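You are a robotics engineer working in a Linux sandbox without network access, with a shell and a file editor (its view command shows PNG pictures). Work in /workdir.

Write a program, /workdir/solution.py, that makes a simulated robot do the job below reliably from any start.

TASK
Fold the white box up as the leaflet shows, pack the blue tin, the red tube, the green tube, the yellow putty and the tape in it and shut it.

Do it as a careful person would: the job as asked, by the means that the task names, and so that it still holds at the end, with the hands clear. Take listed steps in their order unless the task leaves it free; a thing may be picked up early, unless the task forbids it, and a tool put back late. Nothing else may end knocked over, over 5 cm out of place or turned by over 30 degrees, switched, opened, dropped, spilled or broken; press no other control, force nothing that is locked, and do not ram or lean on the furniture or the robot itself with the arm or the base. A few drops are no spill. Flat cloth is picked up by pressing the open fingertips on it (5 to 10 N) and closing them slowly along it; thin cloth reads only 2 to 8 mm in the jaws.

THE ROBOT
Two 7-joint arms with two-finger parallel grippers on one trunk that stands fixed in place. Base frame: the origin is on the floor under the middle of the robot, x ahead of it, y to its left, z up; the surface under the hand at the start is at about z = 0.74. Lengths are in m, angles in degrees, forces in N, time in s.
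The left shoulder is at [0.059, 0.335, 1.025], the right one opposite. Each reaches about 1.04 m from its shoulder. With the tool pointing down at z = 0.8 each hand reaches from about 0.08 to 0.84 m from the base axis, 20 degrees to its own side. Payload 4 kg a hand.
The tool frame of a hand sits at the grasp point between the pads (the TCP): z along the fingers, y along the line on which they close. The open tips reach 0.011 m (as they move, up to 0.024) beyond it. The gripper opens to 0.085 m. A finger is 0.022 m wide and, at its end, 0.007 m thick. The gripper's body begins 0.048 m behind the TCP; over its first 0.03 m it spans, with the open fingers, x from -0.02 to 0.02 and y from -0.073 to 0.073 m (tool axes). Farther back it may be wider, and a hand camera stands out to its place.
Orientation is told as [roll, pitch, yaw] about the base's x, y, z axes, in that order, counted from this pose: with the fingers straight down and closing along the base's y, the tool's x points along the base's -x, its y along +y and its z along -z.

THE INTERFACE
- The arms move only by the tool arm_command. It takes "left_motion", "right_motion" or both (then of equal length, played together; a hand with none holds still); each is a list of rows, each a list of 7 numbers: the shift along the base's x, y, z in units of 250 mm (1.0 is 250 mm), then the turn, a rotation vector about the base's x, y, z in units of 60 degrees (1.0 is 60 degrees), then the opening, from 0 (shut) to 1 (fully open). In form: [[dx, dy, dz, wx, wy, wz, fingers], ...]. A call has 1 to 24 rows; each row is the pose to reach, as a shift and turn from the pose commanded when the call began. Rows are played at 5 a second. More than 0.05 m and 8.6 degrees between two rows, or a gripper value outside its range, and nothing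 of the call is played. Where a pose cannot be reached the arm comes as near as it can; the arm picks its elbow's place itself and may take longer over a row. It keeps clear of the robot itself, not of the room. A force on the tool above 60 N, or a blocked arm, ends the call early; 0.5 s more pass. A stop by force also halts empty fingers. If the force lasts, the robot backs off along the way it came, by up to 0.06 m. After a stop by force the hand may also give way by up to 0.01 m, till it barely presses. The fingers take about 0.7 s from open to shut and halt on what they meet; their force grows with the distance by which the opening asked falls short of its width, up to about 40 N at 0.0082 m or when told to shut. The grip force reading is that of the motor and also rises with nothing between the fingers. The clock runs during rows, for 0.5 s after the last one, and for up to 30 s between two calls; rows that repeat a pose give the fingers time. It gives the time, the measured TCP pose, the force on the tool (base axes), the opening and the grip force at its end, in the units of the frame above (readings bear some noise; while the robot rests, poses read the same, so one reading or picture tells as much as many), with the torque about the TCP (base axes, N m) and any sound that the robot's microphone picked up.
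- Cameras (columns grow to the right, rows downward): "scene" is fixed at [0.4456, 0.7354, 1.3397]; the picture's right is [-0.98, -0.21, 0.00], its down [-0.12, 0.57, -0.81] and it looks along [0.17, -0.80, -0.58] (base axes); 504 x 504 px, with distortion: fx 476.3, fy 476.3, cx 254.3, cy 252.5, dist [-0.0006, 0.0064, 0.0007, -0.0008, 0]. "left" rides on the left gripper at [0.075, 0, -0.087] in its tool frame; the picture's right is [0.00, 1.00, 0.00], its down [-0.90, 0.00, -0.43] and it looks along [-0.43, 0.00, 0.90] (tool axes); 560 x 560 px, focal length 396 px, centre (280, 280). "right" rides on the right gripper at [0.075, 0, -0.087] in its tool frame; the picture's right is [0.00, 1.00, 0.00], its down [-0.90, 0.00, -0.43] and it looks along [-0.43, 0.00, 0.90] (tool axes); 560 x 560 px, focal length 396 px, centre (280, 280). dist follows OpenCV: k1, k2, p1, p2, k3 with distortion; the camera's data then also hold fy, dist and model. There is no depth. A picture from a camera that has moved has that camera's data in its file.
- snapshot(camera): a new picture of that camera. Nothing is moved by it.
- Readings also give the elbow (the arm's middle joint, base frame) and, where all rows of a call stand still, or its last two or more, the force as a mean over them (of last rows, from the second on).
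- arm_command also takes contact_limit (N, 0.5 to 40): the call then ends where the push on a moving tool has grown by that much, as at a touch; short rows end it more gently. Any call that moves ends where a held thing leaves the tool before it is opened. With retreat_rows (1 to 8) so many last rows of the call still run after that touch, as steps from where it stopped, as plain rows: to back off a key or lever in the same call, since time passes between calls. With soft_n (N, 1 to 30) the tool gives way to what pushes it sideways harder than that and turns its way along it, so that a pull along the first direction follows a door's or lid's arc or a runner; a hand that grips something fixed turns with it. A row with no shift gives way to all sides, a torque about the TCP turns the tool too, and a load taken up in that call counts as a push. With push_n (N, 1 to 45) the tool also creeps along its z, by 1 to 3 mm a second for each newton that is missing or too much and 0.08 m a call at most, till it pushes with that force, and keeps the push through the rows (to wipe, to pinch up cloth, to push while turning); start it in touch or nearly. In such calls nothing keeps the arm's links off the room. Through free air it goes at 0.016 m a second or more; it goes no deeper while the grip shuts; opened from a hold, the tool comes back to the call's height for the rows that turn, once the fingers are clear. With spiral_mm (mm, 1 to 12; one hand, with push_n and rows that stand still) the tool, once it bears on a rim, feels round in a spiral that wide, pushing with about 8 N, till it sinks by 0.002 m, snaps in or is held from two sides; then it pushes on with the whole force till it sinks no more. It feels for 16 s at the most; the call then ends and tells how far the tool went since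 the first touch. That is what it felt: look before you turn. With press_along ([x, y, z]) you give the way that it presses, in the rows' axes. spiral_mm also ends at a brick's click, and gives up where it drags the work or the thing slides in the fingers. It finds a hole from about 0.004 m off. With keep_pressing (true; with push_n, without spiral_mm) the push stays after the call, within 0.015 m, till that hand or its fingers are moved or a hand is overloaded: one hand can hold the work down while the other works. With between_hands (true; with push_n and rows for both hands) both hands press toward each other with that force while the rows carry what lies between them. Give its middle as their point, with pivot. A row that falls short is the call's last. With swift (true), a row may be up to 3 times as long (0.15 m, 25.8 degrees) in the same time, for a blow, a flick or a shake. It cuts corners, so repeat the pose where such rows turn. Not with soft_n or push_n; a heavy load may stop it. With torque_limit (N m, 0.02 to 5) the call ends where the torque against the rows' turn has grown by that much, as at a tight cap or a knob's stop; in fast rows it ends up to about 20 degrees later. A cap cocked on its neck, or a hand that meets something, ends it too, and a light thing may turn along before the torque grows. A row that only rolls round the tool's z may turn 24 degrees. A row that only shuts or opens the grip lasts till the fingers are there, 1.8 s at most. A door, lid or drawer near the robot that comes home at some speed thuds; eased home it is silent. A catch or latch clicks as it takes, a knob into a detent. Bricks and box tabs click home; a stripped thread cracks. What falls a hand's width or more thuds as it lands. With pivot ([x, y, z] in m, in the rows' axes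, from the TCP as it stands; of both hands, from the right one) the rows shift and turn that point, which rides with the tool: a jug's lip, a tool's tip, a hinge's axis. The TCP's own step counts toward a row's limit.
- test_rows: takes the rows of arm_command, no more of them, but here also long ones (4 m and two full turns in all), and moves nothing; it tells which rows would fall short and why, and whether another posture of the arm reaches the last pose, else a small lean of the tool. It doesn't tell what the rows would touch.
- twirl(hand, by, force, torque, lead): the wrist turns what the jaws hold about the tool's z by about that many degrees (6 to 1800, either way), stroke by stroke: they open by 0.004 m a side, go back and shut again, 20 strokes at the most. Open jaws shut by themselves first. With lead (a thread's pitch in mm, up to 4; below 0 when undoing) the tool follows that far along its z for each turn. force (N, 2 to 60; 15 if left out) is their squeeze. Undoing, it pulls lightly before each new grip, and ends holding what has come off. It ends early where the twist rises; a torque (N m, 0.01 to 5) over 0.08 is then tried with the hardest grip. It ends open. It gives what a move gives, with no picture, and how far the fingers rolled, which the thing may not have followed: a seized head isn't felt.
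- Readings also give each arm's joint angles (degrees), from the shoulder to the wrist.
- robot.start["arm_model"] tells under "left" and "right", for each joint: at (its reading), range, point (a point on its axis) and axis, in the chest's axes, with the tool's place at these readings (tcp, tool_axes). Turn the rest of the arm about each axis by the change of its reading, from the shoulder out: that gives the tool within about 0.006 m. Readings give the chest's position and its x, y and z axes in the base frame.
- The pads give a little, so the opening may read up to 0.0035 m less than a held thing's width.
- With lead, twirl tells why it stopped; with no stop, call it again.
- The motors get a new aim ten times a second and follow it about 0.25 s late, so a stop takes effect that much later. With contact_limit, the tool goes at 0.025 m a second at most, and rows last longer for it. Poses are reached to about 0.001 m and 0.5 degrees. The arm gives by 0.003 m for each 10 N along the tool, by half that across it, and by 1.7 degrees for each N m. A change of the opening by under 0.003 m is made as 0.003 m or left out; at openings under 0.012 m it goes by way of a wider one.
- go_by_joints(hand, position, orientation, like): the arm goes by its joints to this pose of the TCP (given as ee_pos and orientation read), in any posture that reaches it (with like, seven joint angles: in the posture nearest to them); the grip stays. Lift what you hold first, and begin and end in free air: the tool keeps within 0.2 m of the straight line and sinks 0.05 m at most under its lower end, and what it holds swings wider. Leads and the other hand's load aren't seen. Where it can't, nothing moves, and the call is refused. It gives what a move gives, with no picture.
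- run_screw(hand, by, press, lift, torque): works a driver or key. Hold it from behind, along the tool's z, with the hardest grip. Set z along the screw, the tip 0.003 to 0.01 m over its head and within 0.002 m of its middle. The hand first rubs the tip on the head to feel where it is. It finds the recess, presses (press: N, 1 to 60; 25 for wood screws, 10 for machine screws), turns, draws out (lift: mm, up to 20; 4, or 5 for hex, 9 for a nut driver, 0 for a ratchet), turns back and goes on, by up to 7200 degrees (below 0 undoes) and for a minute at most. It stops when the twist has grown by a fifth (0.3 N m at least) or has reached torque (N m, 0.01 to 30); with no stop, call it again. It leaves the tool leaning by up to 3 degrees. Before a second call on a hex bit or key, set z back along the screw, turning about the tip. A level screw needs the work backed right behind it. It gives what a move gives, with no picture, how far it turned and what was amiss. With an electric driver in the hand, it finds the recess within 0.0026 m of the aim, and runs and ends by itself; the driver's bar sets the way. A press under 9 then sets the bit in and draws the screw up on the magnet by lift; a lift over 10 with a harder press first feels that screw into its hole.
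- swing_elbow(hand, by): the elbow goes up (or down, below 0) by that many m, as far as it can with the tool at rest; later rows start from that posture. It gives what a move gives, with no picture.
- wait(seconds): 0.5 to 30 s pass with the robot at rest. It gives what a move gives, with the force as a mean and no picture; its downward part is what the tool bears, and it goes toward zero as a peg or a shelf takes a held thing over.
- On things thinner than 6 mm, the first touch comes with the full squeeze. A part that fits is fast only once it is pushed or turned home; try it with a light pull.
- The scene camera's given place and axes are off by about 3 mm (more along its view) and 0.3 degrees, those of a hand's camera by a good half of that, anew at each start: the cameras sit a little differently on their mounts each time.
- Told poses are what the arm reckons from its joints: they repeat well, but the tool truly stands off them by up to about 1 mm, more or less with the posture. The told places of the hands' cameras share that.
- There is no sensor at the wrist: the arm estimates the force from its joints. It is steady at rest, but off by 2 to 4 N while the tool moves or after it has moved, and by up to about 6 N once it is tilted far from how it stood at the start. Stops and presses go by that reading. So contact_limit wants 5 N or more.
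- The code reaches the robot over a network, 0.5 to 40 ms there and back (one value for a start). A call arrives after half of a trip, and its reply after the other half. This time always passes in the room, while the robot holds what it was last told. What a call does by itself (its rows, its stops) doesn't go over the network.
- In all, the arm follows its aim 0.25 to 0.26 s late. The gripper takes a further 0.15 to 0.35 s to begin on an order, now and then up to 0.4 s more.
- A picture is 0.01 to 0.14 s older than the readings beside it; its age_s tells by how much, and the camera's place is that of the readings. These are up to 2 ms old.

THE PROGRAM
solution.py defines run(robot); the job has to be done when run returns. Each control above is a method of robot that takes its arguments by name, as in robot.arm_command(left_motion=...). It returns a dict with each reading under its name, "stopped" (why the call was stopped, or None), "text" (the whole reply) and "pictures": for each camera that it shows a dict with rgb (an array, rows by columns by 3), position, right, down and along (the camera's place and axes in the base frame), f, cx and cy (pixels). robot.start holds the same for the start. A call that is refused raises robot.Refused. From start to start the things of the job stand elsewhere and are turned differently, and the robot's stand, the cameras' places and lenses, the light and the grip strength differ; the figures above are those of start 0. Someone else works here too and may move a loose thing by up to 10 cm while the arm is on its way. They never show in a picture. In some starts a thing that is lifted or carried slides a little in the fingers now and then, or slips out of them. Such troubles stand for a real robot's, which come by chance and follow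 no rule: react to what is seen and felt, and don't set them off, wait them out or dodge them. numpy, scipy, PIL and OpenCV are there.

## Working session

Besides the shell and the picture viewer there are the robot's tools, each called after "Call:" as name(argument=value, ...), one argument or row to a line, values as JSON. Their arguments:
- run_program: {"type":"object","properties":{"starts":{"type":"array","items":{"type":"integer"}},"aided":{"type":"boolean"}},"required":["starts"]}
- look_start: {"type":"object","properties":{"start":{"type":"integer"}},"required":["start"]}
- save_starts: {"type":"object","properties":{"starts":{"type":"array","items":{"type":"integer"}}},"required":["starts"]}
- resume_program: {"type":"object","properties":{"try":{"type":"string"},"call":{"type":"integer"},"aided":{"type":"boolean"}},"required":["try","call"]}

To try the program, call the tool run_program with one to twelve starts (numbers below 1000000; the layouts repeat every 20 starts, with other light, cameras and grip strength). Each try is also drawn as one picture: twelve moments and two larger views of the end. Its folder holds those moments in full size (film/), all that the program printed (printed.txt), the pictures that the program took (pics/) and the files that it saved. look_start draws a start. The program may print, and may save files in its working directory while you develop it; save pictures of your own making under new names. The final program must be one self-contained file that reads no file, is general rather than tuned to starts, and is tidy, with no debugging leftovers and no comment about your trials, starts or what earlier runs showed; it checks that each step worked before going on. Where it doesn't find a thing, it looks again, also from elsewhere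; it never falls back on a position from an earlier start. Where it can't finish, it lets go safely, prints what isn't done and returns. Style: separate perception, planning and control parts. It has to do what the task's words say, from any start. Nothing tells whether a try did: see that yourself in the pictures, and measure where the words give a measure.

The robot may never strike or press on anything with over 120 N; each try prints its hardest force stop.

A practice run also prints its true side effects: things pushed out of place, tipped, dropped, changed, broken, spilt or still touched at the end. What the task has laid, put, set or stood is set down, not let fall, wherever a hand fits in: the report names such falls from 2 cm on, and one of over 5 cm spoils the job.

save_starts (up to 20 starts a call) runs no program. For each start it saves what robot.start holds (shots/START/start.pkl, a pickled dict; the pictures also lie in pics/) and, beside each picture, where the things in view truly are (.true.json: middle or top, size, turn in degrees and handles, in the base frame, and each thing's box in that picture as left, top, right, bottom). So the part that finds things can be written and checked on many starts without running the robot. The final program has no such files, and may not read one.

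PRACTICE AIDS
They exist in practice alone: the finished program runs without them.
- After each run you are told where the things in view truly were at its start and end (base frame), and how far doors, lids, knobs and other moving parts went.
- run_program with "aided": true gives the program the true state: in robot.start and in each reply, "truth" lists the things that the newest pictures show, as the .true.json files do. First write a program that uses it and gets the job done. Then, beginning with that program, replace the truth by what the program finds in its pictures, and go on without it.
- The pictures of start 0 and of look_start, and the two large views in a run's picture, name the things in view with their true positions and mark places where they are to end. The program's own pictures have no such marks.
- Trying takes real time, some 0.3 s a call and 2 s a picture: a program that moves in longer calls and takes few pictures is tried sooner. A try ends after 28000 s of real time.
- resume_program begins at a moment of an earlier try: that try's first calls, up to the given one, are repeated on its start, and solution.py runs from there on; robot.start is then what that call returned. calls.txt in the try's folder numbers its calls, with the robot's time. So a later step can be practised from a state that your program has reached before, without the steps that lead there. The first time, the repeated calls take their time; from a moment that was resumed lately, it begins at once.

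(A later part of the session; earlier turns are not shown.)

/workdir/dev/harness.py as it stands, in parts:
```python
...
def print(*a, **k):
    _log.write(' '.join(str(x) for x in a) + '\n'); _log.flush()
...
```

View /workdir/runs/071_start316/film.png

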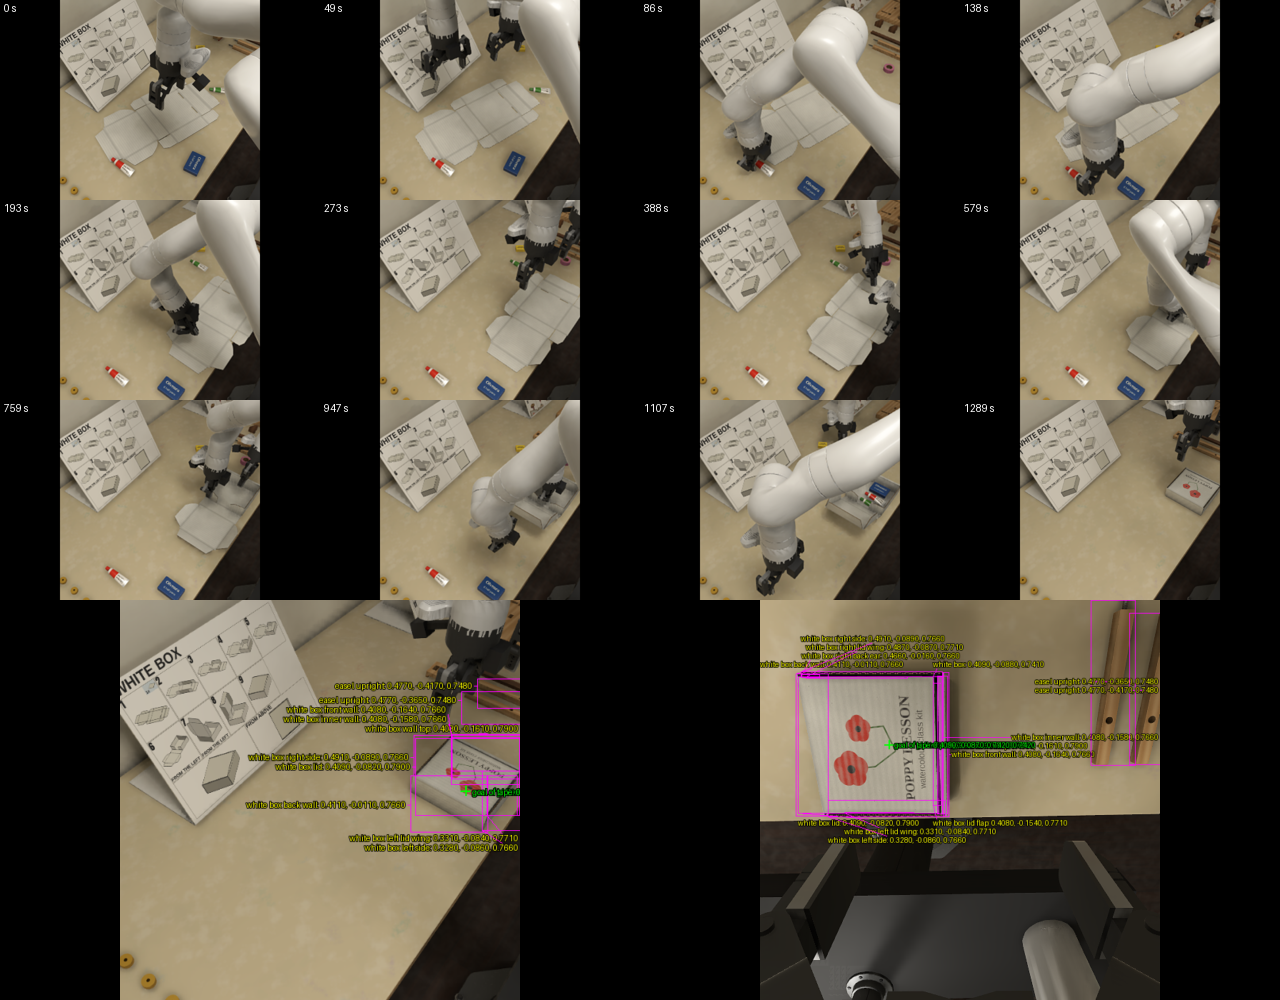

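```bash
cd /workdir && cat > tmp/fin.py <<'EOF'
import glob, sys, cv2, numpy as np
ims=[]
for d in sorted(glob.glob('runs/%s*'%sys.argv[1])):
    fs=sorted(glob.glob(d+'/pics/*.png'),key=lambda f:int(f.split('/')[-1].split('_')[0]))
    im=cv2.imread(fs[-3]).astype(np.float32)[20:400,90:470]
    im=np.clip(im*(170/np.percentile(im,75)),0,255).astype(np.uint8); im=cv2.resize(im,(350,350))
    cv2.putText(im,d[-3:],(5,25),0,.8,(0,0,255),2); ims.append(im)
ims+=[ims[0]*0]*(-len(ims)%4)
cv2.imwrite('tmp/m.png',np.vstack([np.hstack(ims[i:i+4]) for i in range(0,len(ims),4)]))
EOF
python3 tmp/fin.py 071
for s in 302 315 316 319; do echo "== $s"; python3 - <<EOF
L=[l.split() for l in open('runs/071_start$s/calls.txt')]
ks=[i for i,l in enumerate(L) if l[3]=='go_by_joints'][4::2]
for k in ks: print(' | '.join('%s %s %s'%(l[0],l[1],' '.join(l[3:])[:40]) for l in L[k-13:k+1]), '\n snapshots so far', sum(l[3]=='snapshot' for l in L[:k]))
EOF
done
```

```text
== 302
540 1018.8 arm_command | 541 1020.4 swing_elbow | 542 1021.5 arm_command | 543 1021.5 snapshot | 544 1022.8 arm_command | 545 1024.5 arm_command | 546 1026.2 arm_command | 547 1027.3 arm_command | 548 1030.2 arm_command | 549 1031.8 arm_command | 550 1032.7 arm_command | 551 1034.3 arm_command | 552 1035.4 arm_command | 553 1037.5 go_by_joints 
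 snapshots so far 51
== 315
30 56.3 arm_command | 31 57.1 swing_elbow | 32 58.8 arm_command | 33 60.0 swing_elbow | 34 61.1 arm_command | 35 61.1 snapshot | 36 62.3 arm_command | 37 64.0 arm_command | 38 65.9 arm_command | 39 67.4 arm_command | 40 69.3 arm_command | 41 70.8 arm_command | 42 71.9 arm_command | 43 75.0 go_by_joints 
 snapshots so far 9
== 316
526 964.5 arm_command | 527 965.4 swing_elbow | 528 966.5 arm_command | 529 966.5 snapshot | 530 967.9 arm_command | 531 969.6 arm_command | 532 971.3 arm_command | 533 972.5 arm_command | 534 974.2 arm_command | 535 975.7 arm_command | 536 976.9 arm_command | 537 978.3 arm_command | 538 979.8 arm_command | 539 982.8 go_by_joints 
 snapshots so far 45
605 1096.9 snapshot | 606 1098.7 arm_command | 607 1101.8 arm_command | 608 1102.6 swing_elbow | 609 1104.4 arm_command | 610 1104.4 snapshot | 611 1105.6 arm_command | 612 1107.3 arm_command | 613 1109.1 arm_command | 614 1110.6 arm_command | 615 1112.3 arm_command | 616 1114.5 arm_command | 617 1115.7 arm_command | 618 1118.5 go_by_joints 
 snapshots so far 57
== 319
478 928.1 arm_command | 479 929.6 swing_elbow | 480 930.8 arm_command | 481 930.8 snapshot | 482 932.2 arm_command | 483 934.0 arm_command | 484 935.7 arm_command | 485 936.9 arm_command | 486 937.2 arm_command | 487 938.8 arm_command | 488 940.1 arm_command | 489 941.8 arm_command | 490 942.9 arm_command | 491 952.9 go_by_joints 
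 snapshots so far 39
```

View /workdir/tmp/m.png

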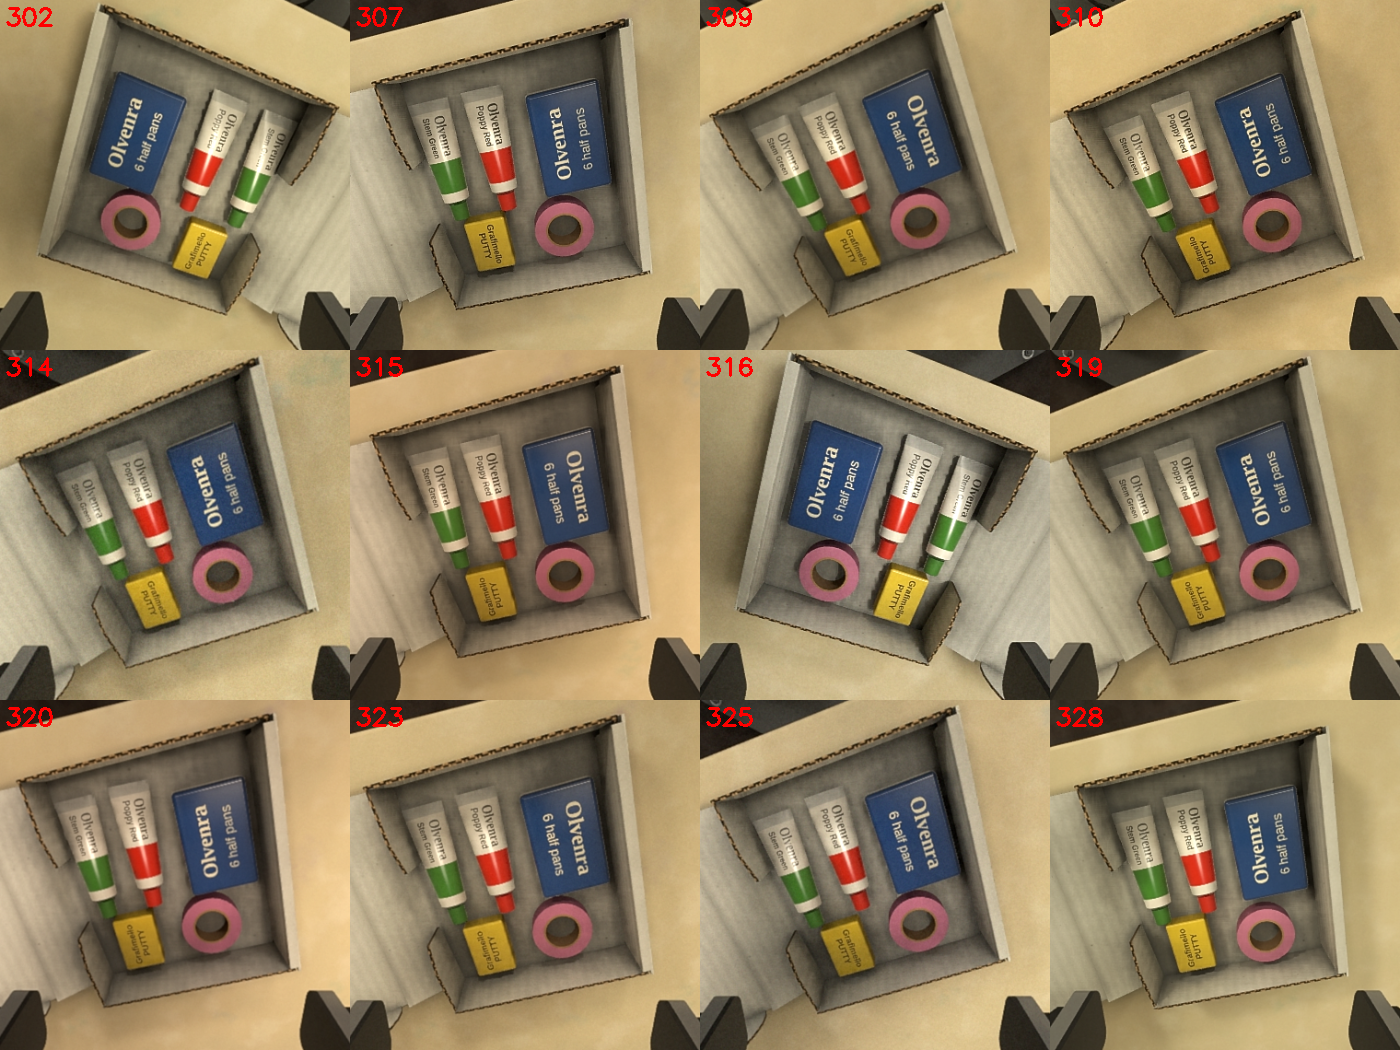

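```bash
cd /workdir && cat > tmp/ev.py <<'EOF'
import glob, cv2, numpy as np
rows=[]
for s,k in ((302,51),(315,9),(316,45),(316,57),(319,39)):
    fs=[f for f in sorted(glob.glob('runs/071_start%d/pics/*.png'%s),key=lambda f:int(f.split('/')[-1].split('_')[0])) if not f.split('/')[-1].startswith('000')]
    ims=[]
    for j in (k-1,k,k+1,k+2,k+4,k+5):
        im=cv2.imread(fs[j]).astype(np.float32); im=cv2.resize(np.clip(im*(170/np.percentile(im,75)),0,255).astype(np.uint8),(260,260))
        cv2.putText(im,'%d %s'%(s,fs[j].split('/')[-1][:-4]),(5,20),0,.55,(0,0,255),2); ims.append(im)
    rows.append(np.hstack(ims))
cv2.imwrite('tmp/m.png',np.vstack(rows))
EOF
python3 tmp/ev.py
```

```text
(no output)
```

View /workdir/tmp/m.png

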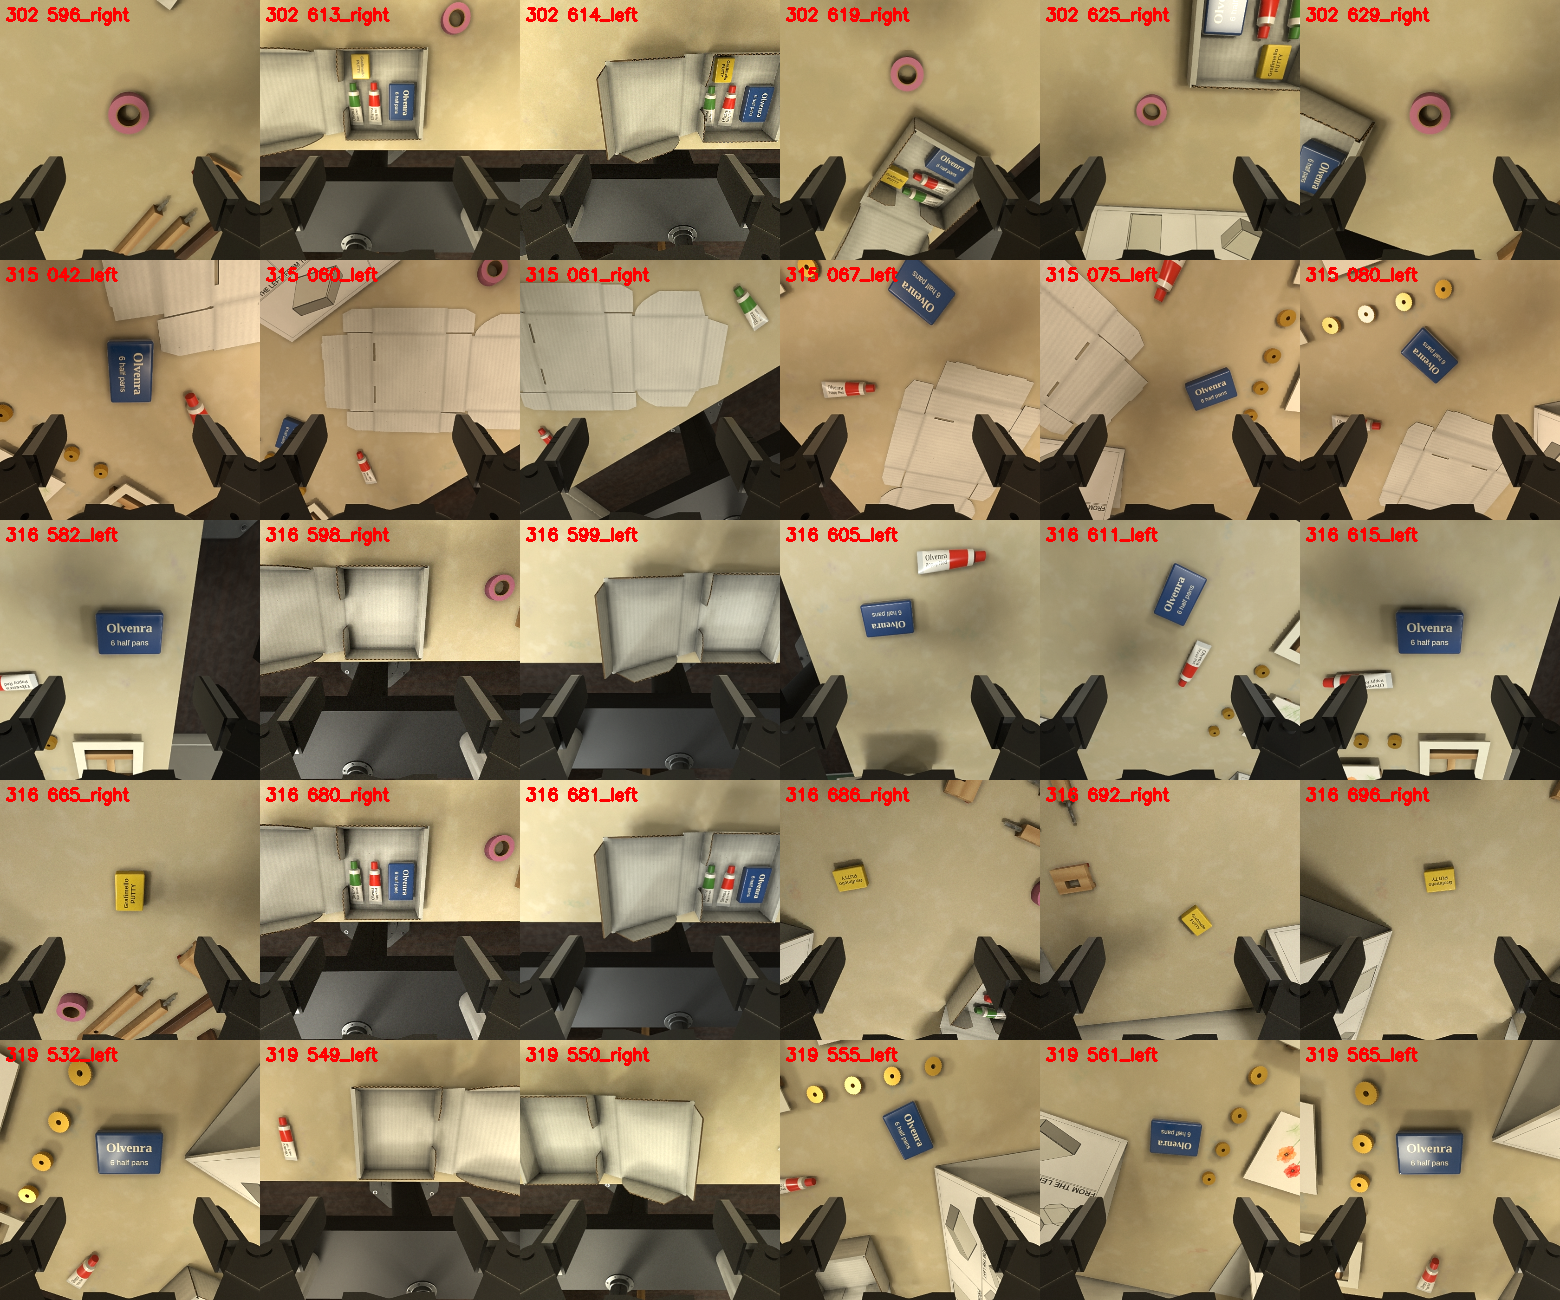

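Call:
run_program(
  starts=[341,344,346,351,352,353,357,358],
)

```text
start 341: the program ran to its end; ended at 1272 s after 711 calls; force stops 0; side effects: none; picture: runs/072_start341/film.png
truly, at the start (base frame, m): white box middle [0.513, 0.052, 0.741], turned -168.0 degrees; blue tin middle [0.683, 0.328, 0.749], turned 40.0 degrees; white box inside top [0.513, 0.05, 0.742], turned -168.0 degrees; red tube middle [0.547, 0.371, 0.748], turned -36.0 degrees; green tube middle [0.505, -0.272, 0.748], turned -3.0 degrees; yellow putty middle [0.683, -0.308, 0.748], turned 63.0 degrees; tape middle [0.753, -0.145, 0.749], turned 70.0 degrees; white box wall top middle [0.487, 0.176, 0.741], turned to -0.0 degrees (shut 90.0, open 0.0); white box front wall middle [0.492, 0.15, 0.741], turned to -0.0 degrees (shut 90.0, open 0.0); white box inner wall middle [0.481, 0.202, 0.741], turned to -0.0 degrees (shut 90.0, open 0.0); white box left front ear middle [0.595, 0.173, 0.741], turned to -0.0 degrees (shut 90.0, open 0.0); white box right lid wing middle [0.46, -0.162, 0.741], turned to 0.0 degrees (shut 90.0, open 0.0); white box lid flap middle [0.572, -0.229, 0.741], turned to 0.0 degrees (shut 90.0, open 0.0); white box lid middle [0.553, -0.14, 0.741], turned to 0.0 degrees (shut 90.0, open 0.0); white box right front ear middle [0.389, 0.13, 0.741], turned to -0.0 degrees (shut 90.0, open 0.0); white box left side middle [0.616, 0.073, 0.741], turned to -0.0 degrees (shut 90.0, open 0.0)
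truly, at the end (base frame, m): white box middle [0.462, 0.087, 0.741], turned -178.0 degrees; white box inside top [0.462, 0.085, 0.742], turned -178.0 degrees; white box wall top middle [0.46, 0.16, 0.79], turned to 86.6 degrees (shut 90.0, open 0.0); white box lid middle [0.463, 0.08, 0.79], turned to 92.0 degrees (shut 90.0, open 0.0); white box lid flap middle [0.46, 0.152, 0.771], turned to 87.6 degrees (shut 90.0, open 0.0); white box inner wall middle [0.46, 0.156, 0.766], turned to 92.5 degrees (shut 90.0, open 0.0); white box front wall middle [0.46, 0.162, 0.766], turned to 89.4 degrees (shut 90.0, open 0.0); white box back wall middle [0.465, 0.01, 0.766], turned to 87.4 degrees (shut 90.0, open 0.0); white box left back ear middle [0.519, 0.015, 0.766], turned to 89.4 degrees (shut 90.0, open 0.0); white box left front ear middle [0.513, 0.161, 0.766], turned to 89.6 degrees (shut 90.0, open 0.0); white box left lid wing middle [0.54, 0.086, 0.772], turned to 87.8 degrees (shut 90.0, open 0.0); white box right lid wing middle [0.385, 0.081, 0.772], turned to 88.3 degrees (shut 90.0, open 0.0); white box left side middle [0.544, 0.089, 0.766], turned to 89.4 degrees (shut 90.0, open 0.0); white box right side middle [0.381, 0.084, 0.766], turned to 89.1 degrees (shut 90.0, open 0.0)
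truly, parts that move: white box wall top turns from 90 (shut) to 0 (open) degrees: -0 at the start, -3.1 to 90.5 on the way, 86.6 at the end; white box front wall turns from 90 (shut) to 0 (open) degrees: -0 at the start, -1.8 to 90.8 on the way, 89.4 at the end; white box inner wall turns from 90 (shut) to 0 (open) degrees: -0 at the start, -0 to 125 on the way, 92.5 at the end; white box left front ear turns from 90 (shut) to 0 (open) degrees: -0 at the start, -17.8 to 141.6 on the way, 89.6 at the end; white box right lid wing turns from 90 (shut) to 0 (open) degrees: 0 at the start, 0 to 147.9 on the way, 88.3 at the end; white box lid flap turns from 90 (shut) to 0 (open) degrees: 0 at the start, 0 to 107.8 on the way, 87.6 at the end; white box lid turns from 90 (shut) to 0 (open) degrees: 0 at the start, -1 to 92 on the way, 92 at the end; white box right front ear turns from 90 (shut) to 0 (open) degrees: -0 at the start, -14.5 to 143.2 on the way, 89.6 at the end
The box is folded, packed and shut.

start 344: the program ran to its end; ended at 1200 s after 658 calls; force stops 0; side effects: none; picture: runs/072_start344/film.png
truly, at the start (base frame, m): white box middle [0.531, 0.071, 0.741], turned 169.0 degrees; blue tin middle [0.753, 0.139, 0.749], turned -157.0 degrees; white box inside top [0.531, 0.07, 0.742], turned 169.0 degrees; red tube middle [0.448, 0.313, 0.748], turned 6.0 degrees; green tube middle [0.562, -0.258, 0.748], turned -32.0 degrees; yellow putty middle [0.765, 0.005, 0.748], turned -6.0 degrees; tape middle [0.663, -0.24, 0.749], turned -50.0 degrees; white box lid flap middle [0.475, -0.21, 0.741], turned to -0.0 degrees (shut 90.0, open 0.0); white box right front ear middle [0.448, 0.192, 0.741], turned to -0.0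 degrees (shut 90.0, open 0.0); white box inner wall middle [0.561, 0.222, 0.741], turned to -0.0 degrees (shut 90.0, open 0.0); white box lid middle [0.493, -0.12, 0.741], turned to -0.0 degrees (shut 90.0, open 0.0); white box wall top middle [0.556, 0.196, 0.741], turned to -0.0 degrees (shut 90.0, open 0.0); white box front wall middle [0.551, 0.169, 0.741], turned to -0.0 degrees (shut 90.0, open 0.0); white box left lid wing middle [0.587, -0.142, 0.741], turned to 0.0 degrees (shut 90.0, open 0.0); white box right lid wing middle [0.398, -0.105, 0.741], turned to 0.0 degrees (shut 90.0, open 0.0); white box right side middle [0.428, 0.092, 0.741], turned to -0.0 degrees (shut 90.0, open 0.0)
truly, at the end (base frame, m): white box middle [0.461, 0.087, 0.741], turned -179.0 degrees; white box inside top [0.461, 0.085, 0.742], turned -179.0 degrees; white box wall top middle [0.459, 0.16, 0.79], turned to 82.7 degrees (shut 90.0, open 0.0); white box lid middle [0.461, 0.081, 0.79], turned to 91.7 degrees (shut 90.0, open 0.0); white box lid flap middle [0.46, 0.153, 0.77], turned to 88.1 degrees (shut 90.0, open 0.0); white box inner wall middle [0.46, 0.156, 0.767], turned to 96.4 degrees (shut 90.0, open 0.0); white box front wall middle [0.459, 0.162, 0.766], turned to 89.5 degrees (shut 90.0, open 0.0); white box back wall middle [0.463, 0.01, 0.766], turned to 88.2 degrees (shut 90.0, open 0.0); white box left back ear middle [0.518, 0.015, 0.766], turned to 89.4 degrees (shut 90.0, open 0.0); white box left front ear middle [0.512, 0.161, 0.766], turned to 89.6 degrees (shut 90.0, open 0.0); white box left lid wing middle [0.539, 0.086, 0.771], turned to 87.7 degrees (shut 90.0, open 0.0); white box right lid wing middle [0.383, 0.082, 0.771], turned to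 87.7 degrees (shut 90.0, open 0.0); white box left side middle [0.543, 0.088, 0.766], turned to 89.1 degrees (shut 90.0, open 0.0); white box right side middle [0.379, 0.085, 0.766], turned to 89.1 degrees (shut 90.0, open 0.0)
truly, parts that move: white box lid flap turns from 90 (shut) to 0 (open) degrees: -0 at the start, -0 to 106.1 on the way, 88.1 at the end; white box right front ear turns from 90 (shut) to 0 (open) degrees: -0 at the start, -14.5 to 143.5 on the way, 89.6 at the end; white box inner wall turns from 90 (shut) to 0 (open) degrees: -0 at the start, -0 to 123.7 on the way, 96.4 at the end; white box lid turns from 90 (shut) to 0 (open) degrees: -0 at the start, -1 to 91.7 on the way, 91.7 at the end; white box wall top turns from 90 (shut) to 0 (open) degrees: -0 at the start, -3.2 to 87.1 on the way, 82.7 at the end; white box front wall turns from 90 (shut) to 0 (open) degrees: -0 at the start, -1.8 to 90.8 on the way, 89.5 at the end; white box left lid wing turns from 90 (shut) to 0 (open) degrees: 0 at the start, 0 to 142.6 on the way, 87.7 at the end; white box right lid wing turns from 90 (shut) to 0 (open) degrees: 0 at the start, 0 to 146.5 on the way, 87.7 at the end
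The box is folded, packed and shut.

start 346: the program ran to its end; ended at 1147 s after 629 calls; force stops 1, the hardest at 62 N; side effects: none; picture: runs/072_start346/film.png
truly, at the start (base frame, m): white box middle [0.415, 0.098, 0.741], turned -170.0 degrees; blue tin middle [0.665, 0.039, 0.749], turned -12.0 degrees; white box inside top [0.415, 0.097, 0.742], turned -170.0 degrees; red tube middle [0.377, 0.305, 0.748], turned -10.0 degrees; green tube middle [0.412, -0.294, 0.748], turned 7.0 degrees; yellow putty middle [0.747, -0.279, 0.748], turned -171.0 degrees; tape middle [0.633, -0.128, 0.749], turned -149.0 degrees; white box left front ear middle [0.501, 0.217, 0.741], turned to -0.0 degrees (shut 90.0, open 0.0); white box left side middle [0.519, 0.117, 0.741], turned to -0.0 degrees (shut 90.0, open 0.0); white box front wall middle [0.398, 0.197, 0.741], turned to -0.0 degrees (shut 90.0, open 0.0); white box wall top middle [0.393, 0.223, 0.741], turned to -0.0 degrees (shut 90.0, open 0.0); white box inner wall middle [0.388, 0.25, 0.741], turned to -0.0 degrees (shut 90.0, open 0.0); white box left back ear middle [0.536, 0.019, 0.741], turned to 0.0 degrees (shut 90.0, open 0.0); white box lid flap middle [0.465, -0.184, 0.741], turned to 0.0 degrees (shut 90.0, open 0.0); white box back wall middle [0.433, 0.0, 0.741], turned to -0.0 degrees (shut 90.0, open 0.0); white box right front ear middle [0.294, 0.18, 0.741], turned to -0.0 degrees (shut 90.0, open 0.0)
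truly, at the end (base frame, m): white box middle [0.411, 0.087, 0.741], turned -179.0 degrees; white box inside top [0.411, 0.086, 0.742], turned -179.0 degrees; white box wall top middle [0.409, 0.161, 0.79], turned to 85.4 degrees (shut 90.0, open 0.0); white box lid middle [0.411, 0.081, 0.79], turned to 91.7 degrees (shut 90.0, open 0.0); white box lid flap middle [0.409, 0.153, 0.771], turned to 88.0 degrees (shut 90.0, open 0.0); white box inner wall middle [0.409, 0.157, 0.766], turned to 93.8 degrees (shut 90.0, open 0.0); white box front wall middle [0.409, 0.163, 0.766], turned to 89.4 degrees (shut 90.0, open 0.0); white box back wall middle [0.412, 0.011, 0.766], turned to 87.8 degrees (shut 90.0, open 0.0); white box left back ear middle [0.467, 0.016, 0.766], turned to 90.0 degrees (shut 90.0, open 0.0); white box left front ear middle [0.461, 0.161, 0.766], turned to 89.6 degrees (shut 90.0, open 0.0); white box left lid wing middle [0.489, 0.086, 0.772], turned to 87.8 degrees (shut 90.0, open 0.0); white box left side middle [0.492, 0.089, 0.766], turned to 89.5 degrees (shut 90.0, open 0.0); white box right lid wing middle [0.333, 0.083, 0.772], turned to 87.7 degrees (shut 90.0, open 0.0); white box right side middle [0.329, 0.086, 0.766], turned to 89.1 degrees (shut 90.0, open 0.0)
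truly, parts that move: white box left front ear turns from 90 (shut) to 0 (open) degrees: -0 at the start, -14.2 to 140.9 on the way, 89.6 at the end; white box left side turns from 90 (shut) to 0 (open) degrees: -0 at the start, -0 to 142.7 on the way, 89.5 at the end; white box front wall turns from 90 (shut) to 0 (open) degrees: -0 at the start, -1.8 to 93.4 on the way, 89.4 at the end; white box wall top turns from 90 (shut) to 0 (open) degrees: -0 at the start, -3.1 to 89.9 on the way, 85.4 at the end; white box inner wall turns from 90 (shut) to 0 (open) degrees: -0 at the start, -0 to 136.4 on the way, 93.8 at the end; white box left back ear turns from 90 (shut) to 0 (open) degrees: 0 at the start, -14.1 to 151.6 on the way, 90 at the end; white box lid flap turns from 90 (shut) to 0 (open) degrees: 0 at the start, 0 to 109.3 on the way, 88 at the end; white box back wall turns from 90 (shut) to 0 (open) degrees: -0 at the start, -1.8 to 90.5 on the way, 87.8 at the end
The box is folded, packed and shut.

start 351: the program ran to its end; ended at 1107 s after 585 calls; force stops 0; side effects: none; picture: runs/072_start351/film.png
truly, at the start (base frame, m): white box middle [0.557, -0.008, 0.741], turned 179.0 degrees; blue tin middle [0.444, 0.359, 0.749], turned 71.0 degrees; white box inside top [0.557, -0.009, 0.742], turned 179.0 degrees; red tube middle [0.549, 0.207, 0.748], turned -21.0 degrees; green tube middle [0.531, -0.379, 0.748], turned -6.0 degrees; yellow putty middle [0.736, -0.324, 0.748], turned 80.0 degrees; tape middle [0.725, -0.13, 0.749], turned -3.0 degrees; white box right lid wing middle [0.456, -0.204, 0.741], turned to 0.0 degrees (shut 90.0, open 0.0); white box right front ear middle [0.454, 0.096, 0.741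], turned to -0.0 degrees (shut 90.0, open 0.0); white box lid flap middle [0.55, -0.295, 0.741], turned to 0.0 degrees (shut 90.0, open 0.0); white box lid middle [0.552, -0.203, 0.741], turned to 0.0 degrees (shut 90.0, open 0.0); white box wall top middle [0.56, 0.119, 0.741], turned to -0.0 degrees (shut 90.0, open 0.0); white box front wall middle [0.559, 0.092, 0.741], turned to -0.0 degrees (shut 90.0, open 0.0); white box inner wall middle [0.561, 0.146, 0.741], turned to -0.0 degrees (shut 90.0, open 0.0); white box right side middle [0.451, -0.006, 0.741], turned to -0.0 degrees (shut 90.0, open 0.0); white box right back ear middle [0.449, -0.105, 0.741], turned to 0.0 degrees (shut 90.0, open 0.0)
truly, at the end (base frame, m): white box middle [0.462, 0.087, 0.741], turned -178.0 degrees; white box inside top [0.462, 0.085, 0.742], turned -178.0 degrees; white box wall top middle [0.46, 0.16, 0.79], turned to 81.8 degrees (shut 90.0, open 0.0); white box lid middle [0.462, 0.08, 0.79], turned to 92.1 degrees (shut 90.0, open 0.0); white box lid flap middle [0.46, 0.152, 0.771], turned to 87.6 degrees (shut 90.0, open 0.0); white box inner wall middle [0.46, 0.156, 0.767], turned to 97.2 degrees (shut 90.0, open 0.0); white box front wall middle [0.46, 0.163, 0.766], turned to 89.5 degrees (shut 90.0, open 0.0); white box back wall middle [0.464, 0.01, 0.766], turned to 87.4 degrees (shut 90.0, open 0.0); white box left back ear middle [0.519, 0.015, 0.766], turned to 89.4 degrees (shut 90.0, open 0.0); white box left front ear middle [0.513, 0.161, 0.766], turned to 89.6 degrees (shut 90.0, open 0.0); white box left lid wing middle [0.54, 0.086, 0.772], turned to 87.7 degrees (shut 90.0, open 0.0); white box right lid wing middle [0.384, 0.082, 0.772], turned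 to 87.7 degrees (shut 90.0, open 0.0); white box left side middle [0.544, 0.089, 0.766], turned to 89.2 degrees (shut 90.0, open 0.0); white box right side middle [0.381, 0.085, 0.766], turned to 89.1 degrees (shut 90.0, open 0.0); frame thumb nut middle [0.548, 0.43, 0.746], turned -90.0 degrees; frame thumb nut middle [0.602, 0.43, 0.746], turned -90.0 degrees
truly, parts that move: white box right lid wing turns from 90 (shut) to 0 (open) degrees: 0 at the start, 0 to 146.6 on the way, 87.7 at the end; white box right front ear turns from 90 (shut) to 0 (open) degrees: -0 at the start, -17.3 to 144.1 on the way, 89.6 at the end; white box lid flap turns from 90 (shut) to 0 (open) degrees: 0 at the start, 0 to 107.4 on the way, 87.6 at the end; white box lid turns from 90 (shut) to 0 (open) degrees: 0 at the start, -0.7 to 92.1 on the way, 92.1 at the end; white box wall top turns from 90 (shut) to 0 (open) degrees: -0 at the start, -3 to 85.2 on the way, 81.8 at the end; white box front wall turns from 90 (shut) to 0 (open) degrees: -0 at the start, -1.7 to 90.8 on the way, 89.5 at the end; white box inner wall turns from 90 (shut) to 0 (open) degrees: -0 at the start, -0 to 123.7 on the way, 97.2 at the end; white box right side turns from 90 (shut) to 0 (open) degrees: -0 at the start, -0 to 143.4 on the way, 89.1 at the end
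The box is folded, packed and shut.

start 352: the program ran to its end; ended at 1104 s after 601 calls; force stops 0; side effects: none; picture: runs/072_start352/film.png
truly, at the start (base frame, m): white box middle [0.611, -0.001, 0.741], turned 150.0 degrees; blue tin middle [0.67, 0.273, 0.749], turned -171.0 degrees; white box inside top [0.61, -0.003, 0.742], turned 150.0 degrees; red tube middle [0.517, 0.154, 0.748], turned 13.0 degrees; green tube middle [0.567, -0.352, 0.748], turned 19.0 degrees; yellow putty middle [0.67, -0.228, 0.748], turned 57.0 degrees; tape middle [0.77, -0.19, 0.749], turned -126.0 degrees; white box lid middle [0.514, -0.171, 0.741], turned to 0.0 degrees (shut 90.0, open 0.0); white box lid flap middle [0.468, -0.25, 0.741], turned to 0.0 degrees (shut 90.0, open 0.0); white box left lid wing middle [0.595, -0.221, 0.741], turned to 0.0 degrees (shut 90.0, open 0.0); white box right lid wing middle [0.429, -0.126, 0.741], turned to 0.0 degrees (shut 90.0, open 0.0); white box back wall middle [0.561, -0.088, 0.741], turned to -0.0 degrees (shut 90.0, open 0.0); white box right front ear middle [0.571, 0.14, 0.741], turned to -0.0 degrees (shut 90.0, open 0.0); white box left back ear middle [0.653, -0.14, 0.741], turned to 0.0 degrees (shut 90.0, open 0.0); white box right back ear middle [0.47, -0.035, 0.741], turned to 0.0 degrees (shut 90.0, open 0.0); white box right side middle [0.52, 0.051, 0.741], turned to -0.0 degrees (shut 90.0, open 0.0)
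truly, at the end (base frame, m): white box middle [0.511, 0.085, 0.741], turned -179.0 degrees; white box inside top [0.511, 0.084, 0.742], turned -179.0 degrees; white box wall top middle [0.509, 0.158, 0.79], turned to 85.7 degrees (shut 90.0, open 0.0); white box lid middle [0.511, 0.079, 0.79], turned to 91.8 degrees (shut 90.0, open 0.0); white box lid flap middle [0.509, 0.151, 0.771], turned to 87.9 degrees (shut 90.0, open 0.0); white box inner wall middle [0.509, 0.155, 0.766], turned to 93.4 degrees (shut 90.0, open 0.0); white box front wall middle [0.509, 0.161, 0.766], turned to 89.4 degrees (shut 90.0, open 0.0); white box back wall middle [0.513, 0.009, 0.766], turned to 87.6 degrees (shut 90.0, open 0.0); white box left back ear middle [0.568, 0.014, 0.766], turned to 89.4 degrees (shut 90.0, open 0.0); white box left front ear middle [0.561, 0.16, 0.766], turned to 89.6 degrees (shut 90.0, open 0.0); white box left lid wing middle [0.589, 0.084, 0.772], turned to 87.7 degrees (shut 90.0, open 0.0); white box right lid wing middle [0.433, 0.081, 0.772], turned to 87.7 degrees (shut 90.0, open 0.0); white box left side middle [0.592, 0.087, 0.766], turned to 89.2 degrees (shut 90.0, open 0.0); white box right side middle [0.429, 0.083, 0.766], turned to 89.1 degrees (shut 90.0, open 0.0); frame thumb nut middle [0.598, 0.43, 0.746], turned -90.0 degrees; frame thumb nut middle [0.652, 0.43, 0.746], turned -90.0 degrees
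truly, parts that move: white box lid turns from 90 (shut) to 0 (open) degrees: 0 at the start, -1 to 91.8 on the way, 91.8 at the end; white box lid flap turns from 90 (shut) to 0 (open) degrees: 0 at the start, 0 to 108.4 on the way, 87.9 at the end; white box left lid wing turns from 90 (shut) to 0 (open) degrees: 0 at the start, 0 to 142.9 on the way, 87.7 at the end; white box right lid wing turns from 90 (shut) to 0 (open) degrees: 0 at the start, 0 to 147.2 on the way, 87.7 at the end; white box back wall turns from 90 (shut) to 0 (open) degrees: -0 at the start, -2.2 to 90.5 on the way, 87.6 at the end; white box right front ear turns from 90 (shut) to 0 (open) degrees: -0 at the start, -14.2 to 143.8 on the way, 89.6 at the end; white box left back ear turns from 90 (shut) to 0 (open) degrees: 0 at the start, -14.1 to 150.2 on the way, 89.4 at the end; white box right back ear turns from 90 (shut) to 0 (open) degrees: 0 at the start, -14.2 to 153.9 on the way, 89.4 at the end
The box is folded, packed and shut.

start 353: the program ran to its end; ended at 1173 s after 634 calls; force stops 0; side effects: none; picture: runs/072_start353/film.png
truly, at the start (base frame, m): white box middle [0.551, 0.04, 0.741], turned -177.0 degrees; blue tin middle [0.665, 0.322, 0.749], turned -44.0 degrees; white box inside top [0.551, 0.039, 0.742], turned -177.0 degrees; red tube middle [0.53, 0.265, 0.748], turned -1.0 degrees; green tube middle [0.475, -0.318, 0.748], turned -4.0 degrees; yellow putty middle [0.702, -0.338, 0.748], turned -33.0 degrees; tape middle [0.599, -0.453, 0.749], turned 1.0 degrees; white box lid flap middle [0.567, -0.246, 0.741], turned to 0.0 degrees (shut 90.0, open 0.0); white box right front ear middle [0.441, 0.136, 0.741],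 turned to -0.0 degrees (shut 90.0, open 0.0); white box right side middle [0.446, 0.034, 0.741], turned to -0.0 degrees (shut 90.0, open 0.0); white box right lid wing middle [0.466, -0.164, 0.741], turned to 0.0 degrees (shut 90.0, open 0.0); white box front wall middle [0.546, 0.14, 0.741], turned to -0.0 degrees (shut 90.0, open 0.0); white box lid middle [0.562, -0.155, 0.741], turned to 0.0 degrees (shut 90.0, open 0.0); white box wall top middle [0.544, 0.167, 0.741], turned to -0.0 degrees (shut 90.0, open 0.0); white box inner wall middle [0.543, 0.194, 0.741], turned to -0.0 degrees (shut 90.0, open 0.0); white box right back ear middle [0.451, -0.065, 0.741], turned to 0.0 degrees (shut 90.0, open 0.0)
truly, at the end (base frame, m): white box middle [0.511, 0.085, 0.741], turned -179.0 degrees; white box inside top [0.511, 0.083, 0.742], turned -179.0 degrees; white box wall top middle [0.51, 0.158, 0.79], turned to 82.2 degrees (shut 90.0, open 0.0); white box lid middle [0.511, 0.079, 0.789], turned to 93.0 degrees (shut 90.0, open 0.0); white box lid flap middle [0.51, 0.151, 0.769], turned to 86.7 degrees (shut 90.0, open 0.0); white box inner wall middle [0.51, 0.155, 0.767], turned to 96.9 degrees (shut 90.0, open 0.0); white box back wall middle [0.512, 0.008, 0.766], turned to 87.5 degrees (shut 90.0, open 0.0); white box front wall middle [0.51, 0.161, 0.766], turned to 89.5 degrees (shut 90.0, open 0.0); white box left back ear middle [0.567, 0.013, 0.765], turned to 89.4 degrees (shut 90.0, open 0.0); white box left front ear middle [0.562, 0.158, 0.765], turned to 89.6 degrees (shut 90.0, open 0.0); white box left lid wing middle [0.589, 0.082, 0.77], turned to 87.9 degrees (shut 90.0, open 0.0); white box left side middle [0.592, 0.086, 0.766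], turned to 90.0 degrees (shut 90.0, open 0.0); white box right lid wing middle [0.434, 0.081, 0.77], turned to 89.2 degrees (shut 90.0, open 0.0); white box right side middle [0.43, 0.084, 0.766], turned to 89.2 degrees (shut 90.0, open 0.0); frame thumb nut middle [0.598, 0.43, 0.746], turned -90.0 degrees; frame thumb nut middle [0.652, 0.43, 0.746], turned -90.0 degrees
truly, parts that move: white box lid flap turns from 90 (shut) to 0 (open) degrees: 0 at the start, 0 to 108.7 on the way, 86.7 at the end; white box right front ear turns from 90 (shut) to 0 (open) degrees: -0 at the start, -14.8 to 144.8 on the way, 89.6 at the end; white box right side turns from 90 (shut) to 0 (open) degrees: -0 at the start, -0 to 142.9 on the way, 89.2 at the end; white box right lid wing turns from 90 (shut) to 0 (open) degrees: 0 at the start, 0 to 149.5 on the way, 89.2 at the end; white box front wall turns from 90 (shut) to 0 (open) degrees: -0 at the start, -2.4 to 90.8 on the way, 89.5 at the end; white box lid turns from 90 (shut) to 0 (open) degrees: 0 at the start, -1 to 93 on the way, 93 at the end; white box wall top turns from 90 (shut) to 0 (open) degrees: -0 at the start, -4 to 84.8 on the way, 82.2 at the end; white box inner wall turns from 90 (shut) to 0 (open) degrees: -0 at the start, -0 to 123.2 on the way, 96.9 at the end
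The box is folded, packed and shut.

start 357: the program ran to its end; ended at 1142 s after 601 calls; force stops 0; side effects: none; picture: runs/072_start357/film.png
truly, at the start (base frame, m): white box middle [0.536, 0.03, 0.741], turned -163.0 degrees; blue tin middle [0.723, 0.297, 0.749], turned 109.0 degrees; white box inside top [0.537, 0.028, 0.742], turned -163.0 degrees; red tube middle [0.551, 0.289, 0.748], turned -3.0 degrees; green tube middle [0.56, -0.368, 0.748], turned 8.0 degrees; yellow putty middle [0.75, -0.231, 0.748], turned 96.0 degrees; tape middle [0.772, -0.11, 0.749], turned -129.0 degrees; white box wall top middle [0.5, 0.151, 0.741], turned to -0.0 degrees (shut 90.0, open 0.0); white box inner wall middle [0.493, 0.177, 0.741], turned to -0.0 degrees (shut 90.0, open 0.0); white box front wall middle [0.508, 0.125, 0.741], turned to -0.0 degrees (shut 90.0, open 0.0); white box left front ear middle [0.608, 0.157, 0.741], turned to -0.0 degrees (shut 90.0, open 0.0); white box right front ear middle [0.406, 0.097, 0.741], turned to -0.0 degrees (shut 90.0, open 0.0); white box left side middle [0.638, 0.06, 0.741], turned to -0.0 degrees (shut 90.0, open 0.0); white box right side middle [0.435, -0.001, 0.741], turned to -0.0 degrees (shut 90.0, open 0.0); white box back wall middle [0.565, -0.066, 0.741], turned to -0.0 degrees (shut 90.0, open 0.0); white box right lid wing middle [0.501, -0.188, 0.741], turned to 0.0 degrees (shut 90.0, open 0.0)
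truly, at the end (base frame, m): white box middle [0.461, 0.086, 0.741], turned -180.0 degrees; white box inside top [0.461, 0.084, 0.742], turned -180.0 degrees; white box wall top middle [0.461, 0.159, 0.79], turned to 85.6 degrees (shut 90.0, open 0.0); white box lid middle [0.461, 0.079, 0.789], turned to 92.7 degrees (shut 90.0, open 0.0); white box lid flap middle [0.461, 0.151, 0.769], turned to 87.0 degrees (shut 90.0, open 0.0); white box inner wall middle [0.461, 0.155, 0.766], turned to 93.5 degrees (shut 90.0, open 0.0); white box front wall middle [0.461, 0.162, 0.766], turned to 89.4 degrees (shut 90.0, open 0.0); white box back wall middle [0.461, 0.009, 0.766], turned to 87.4 degrees (shut 90.0, open 0.0); white box left back ear middle [0.516, 0.013, 0.765], turned to 89.4 degrees (shut 90.0, open 0.0); white box left front ear middle [0.513, 0.159, 0.766], turned to 89.6 degrees (shut 90.0, open 0.0); white box left lid wing middle [0.539, 0.083, 0.771], turned to 87.8 degrees (shut 90.0, open 0.0); white box left side middle [0.542, 0.086, 0.766], turned to 89.6 degrees (shut 90.0, open 0.0); white box right lid wing middle [0.383, 0.083, 0.771], turned to 88.2 degrees (shut 90.0, open 0.0); white box right side middle [0.379, 0.086, 0.766], turned to 89.2 degrees (shut 90.0, open 0.0); frame thumb nut middle [0.548, 0.43, 0.746], turned -90.0 degrees; frame thumb nut middle [0.602, 0.43, 0.746], turned -90.0 degrees
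truly, parts that move: white box wall top turns from 90 (shut) to 0 (open) degrees: -0 at the start, -3.2 to 90.2 on the way, 85.6 at the end; white box inner wall turns from 90 (shut) to 0 (open) degrees: -0 at the start, -0 to 123.9 on the way, 93.5 at the end; white box front wall turns from 90 (shut) to 0 (open) degrees: -0 at the start, -1.8 to 91.6 on the way, 89.4 at the end; white box left front ear turns from 90 (shut) to 0 (open) degrees: -0 at the start, -14.4 to 140.5 on the way, 89.6 at the end; white box right front ear turns from 90 (shut) to 0 (open) degrees: -0 at the start, -13.9 to 142.8 on the way, 89.6 at the end; white box left side turns from 90 (shut) to 0 (open) degrees: -0 at the start, -0 to 142.8 on the way, 89.6 at the end; white box right side turns from 90 (shut) to 0 (open) degrees: -0 at the start, -0 to 142.2 on the way, 89.2 at the end; white box back wall turns from 90 (shut) to 0 (open) degrees: -0 at the start, -1.7 to 90.5 on the way, 87.4 at the end
The box is folded, packed and shut.

start 358: the program ran to its end; ended at 1242 s after 681 calls; force stops 0; side effects: none; picture: runs/072_start358/film.png
truly, at the start (base frame, m): white box middle [0.58, 0.115, 0.741], turned 166.0 degrees; blue tin middle [0.678, 0.314, 0.749], turned 13.0 degrees; white box inside top [0.579, 0.113, 0.742], turned 166.0 degrees; red tube middle [0.561, 0.33, 0.748], turned -36.0 degrees; green tube middle [0.515, -0.257, 0.748], turned 25.0 degrees; yellow putty middle [0.643, -0.217, 0.748], turned -23.0 degrees; tape middle [0.742, -0.082, 0.749], turned -68.0 degrees; white box lid flap middle [0.511, -0.164, 0.741], turned to 0.0 degrees (shut 90.0, open 0.0); white box right lid wing middle [0.439, -0.055, 0.741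], turned to 0.0 degrees (shut 90.0, open 0.0); white box lid middle [0.533, -0.075, 0.741], turned to 0.0 degrees (shut 90.0, open 0.0); white box right side middle [0.477, 0.14, 0.741], turned to -0.0 degrees (shut 90.0, open 0.0); white box right front ear middle [0.502, 0.239, 0.741], turned to -0.0 degrees (shut 90.0, open 0.0); white box right back ear middle [0.454, 0.044, 0.741], turned to 0.0 degrees (shut 90.0, open 0.0); white box left lid wing middle [0.625, -0.101, 0.741], turned to 0.0 degrees (shut 90.0, open 0.0); white box back wall middle [0.556, 0.018, 0.741], turned to -0.0 degrees (shut 90.0, open 0.0); white box front wall middle [0.603, 0.212, 0.741], turned to -0.0 degrees (shut 90.0, open 0.0)
truly, at the end (base frame, m): white box middle [0.508, 0.088, 0.741], turned -180.0 degrees; white box inside top [0.508, 0.086, 0.742], turned -180.0 degrees; white box wall top middle [0.507, 0.161, 0.79], turned to 82.3 degrees (shut 90.0, open 0.0); white box lid middle [0.508, 0.081, 0.79], turned to 92.7 degrees (shut 90.0, open 0.0); white box lid flap middle [0.507, 0.153, 0.769], turned to 87.1 degrees (shut 90.0, open 0.0); white box inner wall middle [0.507, 0.157, 0.767], turned to 96.8 degrees (shut 90.0, open 0.0); white box front wall middle [0.507, 0.163, 0.766], turned to 89.5 degrees (shut 90.0, open 0.0); white box back wall middle [0.509, 0.011, 0.766], turned to 87.5 degrees (shut 90.0, open 0.0); white box left back ear middle [0.563, 0.015, 0.766], turned to 89.4 degrees (shut 90.0, open 0.0); white box left front ear middle [0.56, 0.161, 0.766], turned to 89.6 degrees (shut 90.0, open 0.0); white box left lid wing middle [0.586, 0.085, 0.771], turned to 87.8 degrees (shut 90.0, open 0.0); white box left side middle [0.59, 0.088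, 0.766], turned to 89.2 degrees (shut 90.0, open 0.0); white box right lid wing middle [0.43, 0.084, 0.771], turned to 89.0 degrees (shut 90.0, open 0.0); white box right side middle [0.426, 0.087, 0.766], turned to 89.2 degrees (shut 90.0, open 0.0); frame thumb nut middle [0.598, 0.48, 0.746], turned -90.0 degrees; frame thumb nut middle [0.652, 0.48, 0.746], turned -90.0 degrees
truly, parts that move: white box lid flap turns from 90 (shut) to 0 (open) degrees: 0 at the start, 0 to 110.9 on the way, 87.1 at the end; white box right lid wing turns from 90 (shut) to 0 (open) degrees: 0 at the start, 0 to 149 on the way, 89 at the end; white box lid turns from 90 (shut) to 0 (open) degrees: 0 at the start, -0.9 to 92.7 on the way, 92.7 at the end; white box right side turns from 90 (shut) to 0 (open) degrees: -0 at the start, -0 to 141.5 on the way, 89.2 at the end; white box right front ear turns from 90 (shut) to 0 (open) degrees: -0 at the start, -11.8 to 144.4 on the way, 89.6 at the end; white box right back ear turns from 90 (shut) to 0 (open) degrees: 0 at the start, -11.7 to 152.6 on the way, 89.4 at the end; white box left lid wing turns from 90 (shut) to 0 (open) degrees: 0 at the start, 0 to 145.9 on the way, 87.8 at the end; white box back wall turns from 90 (shut) to 0 (open) degrees: -0 at the start, -1.8 to 90.5 on the way, 87.5 at the end
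The box is folded, packed and shut.
```

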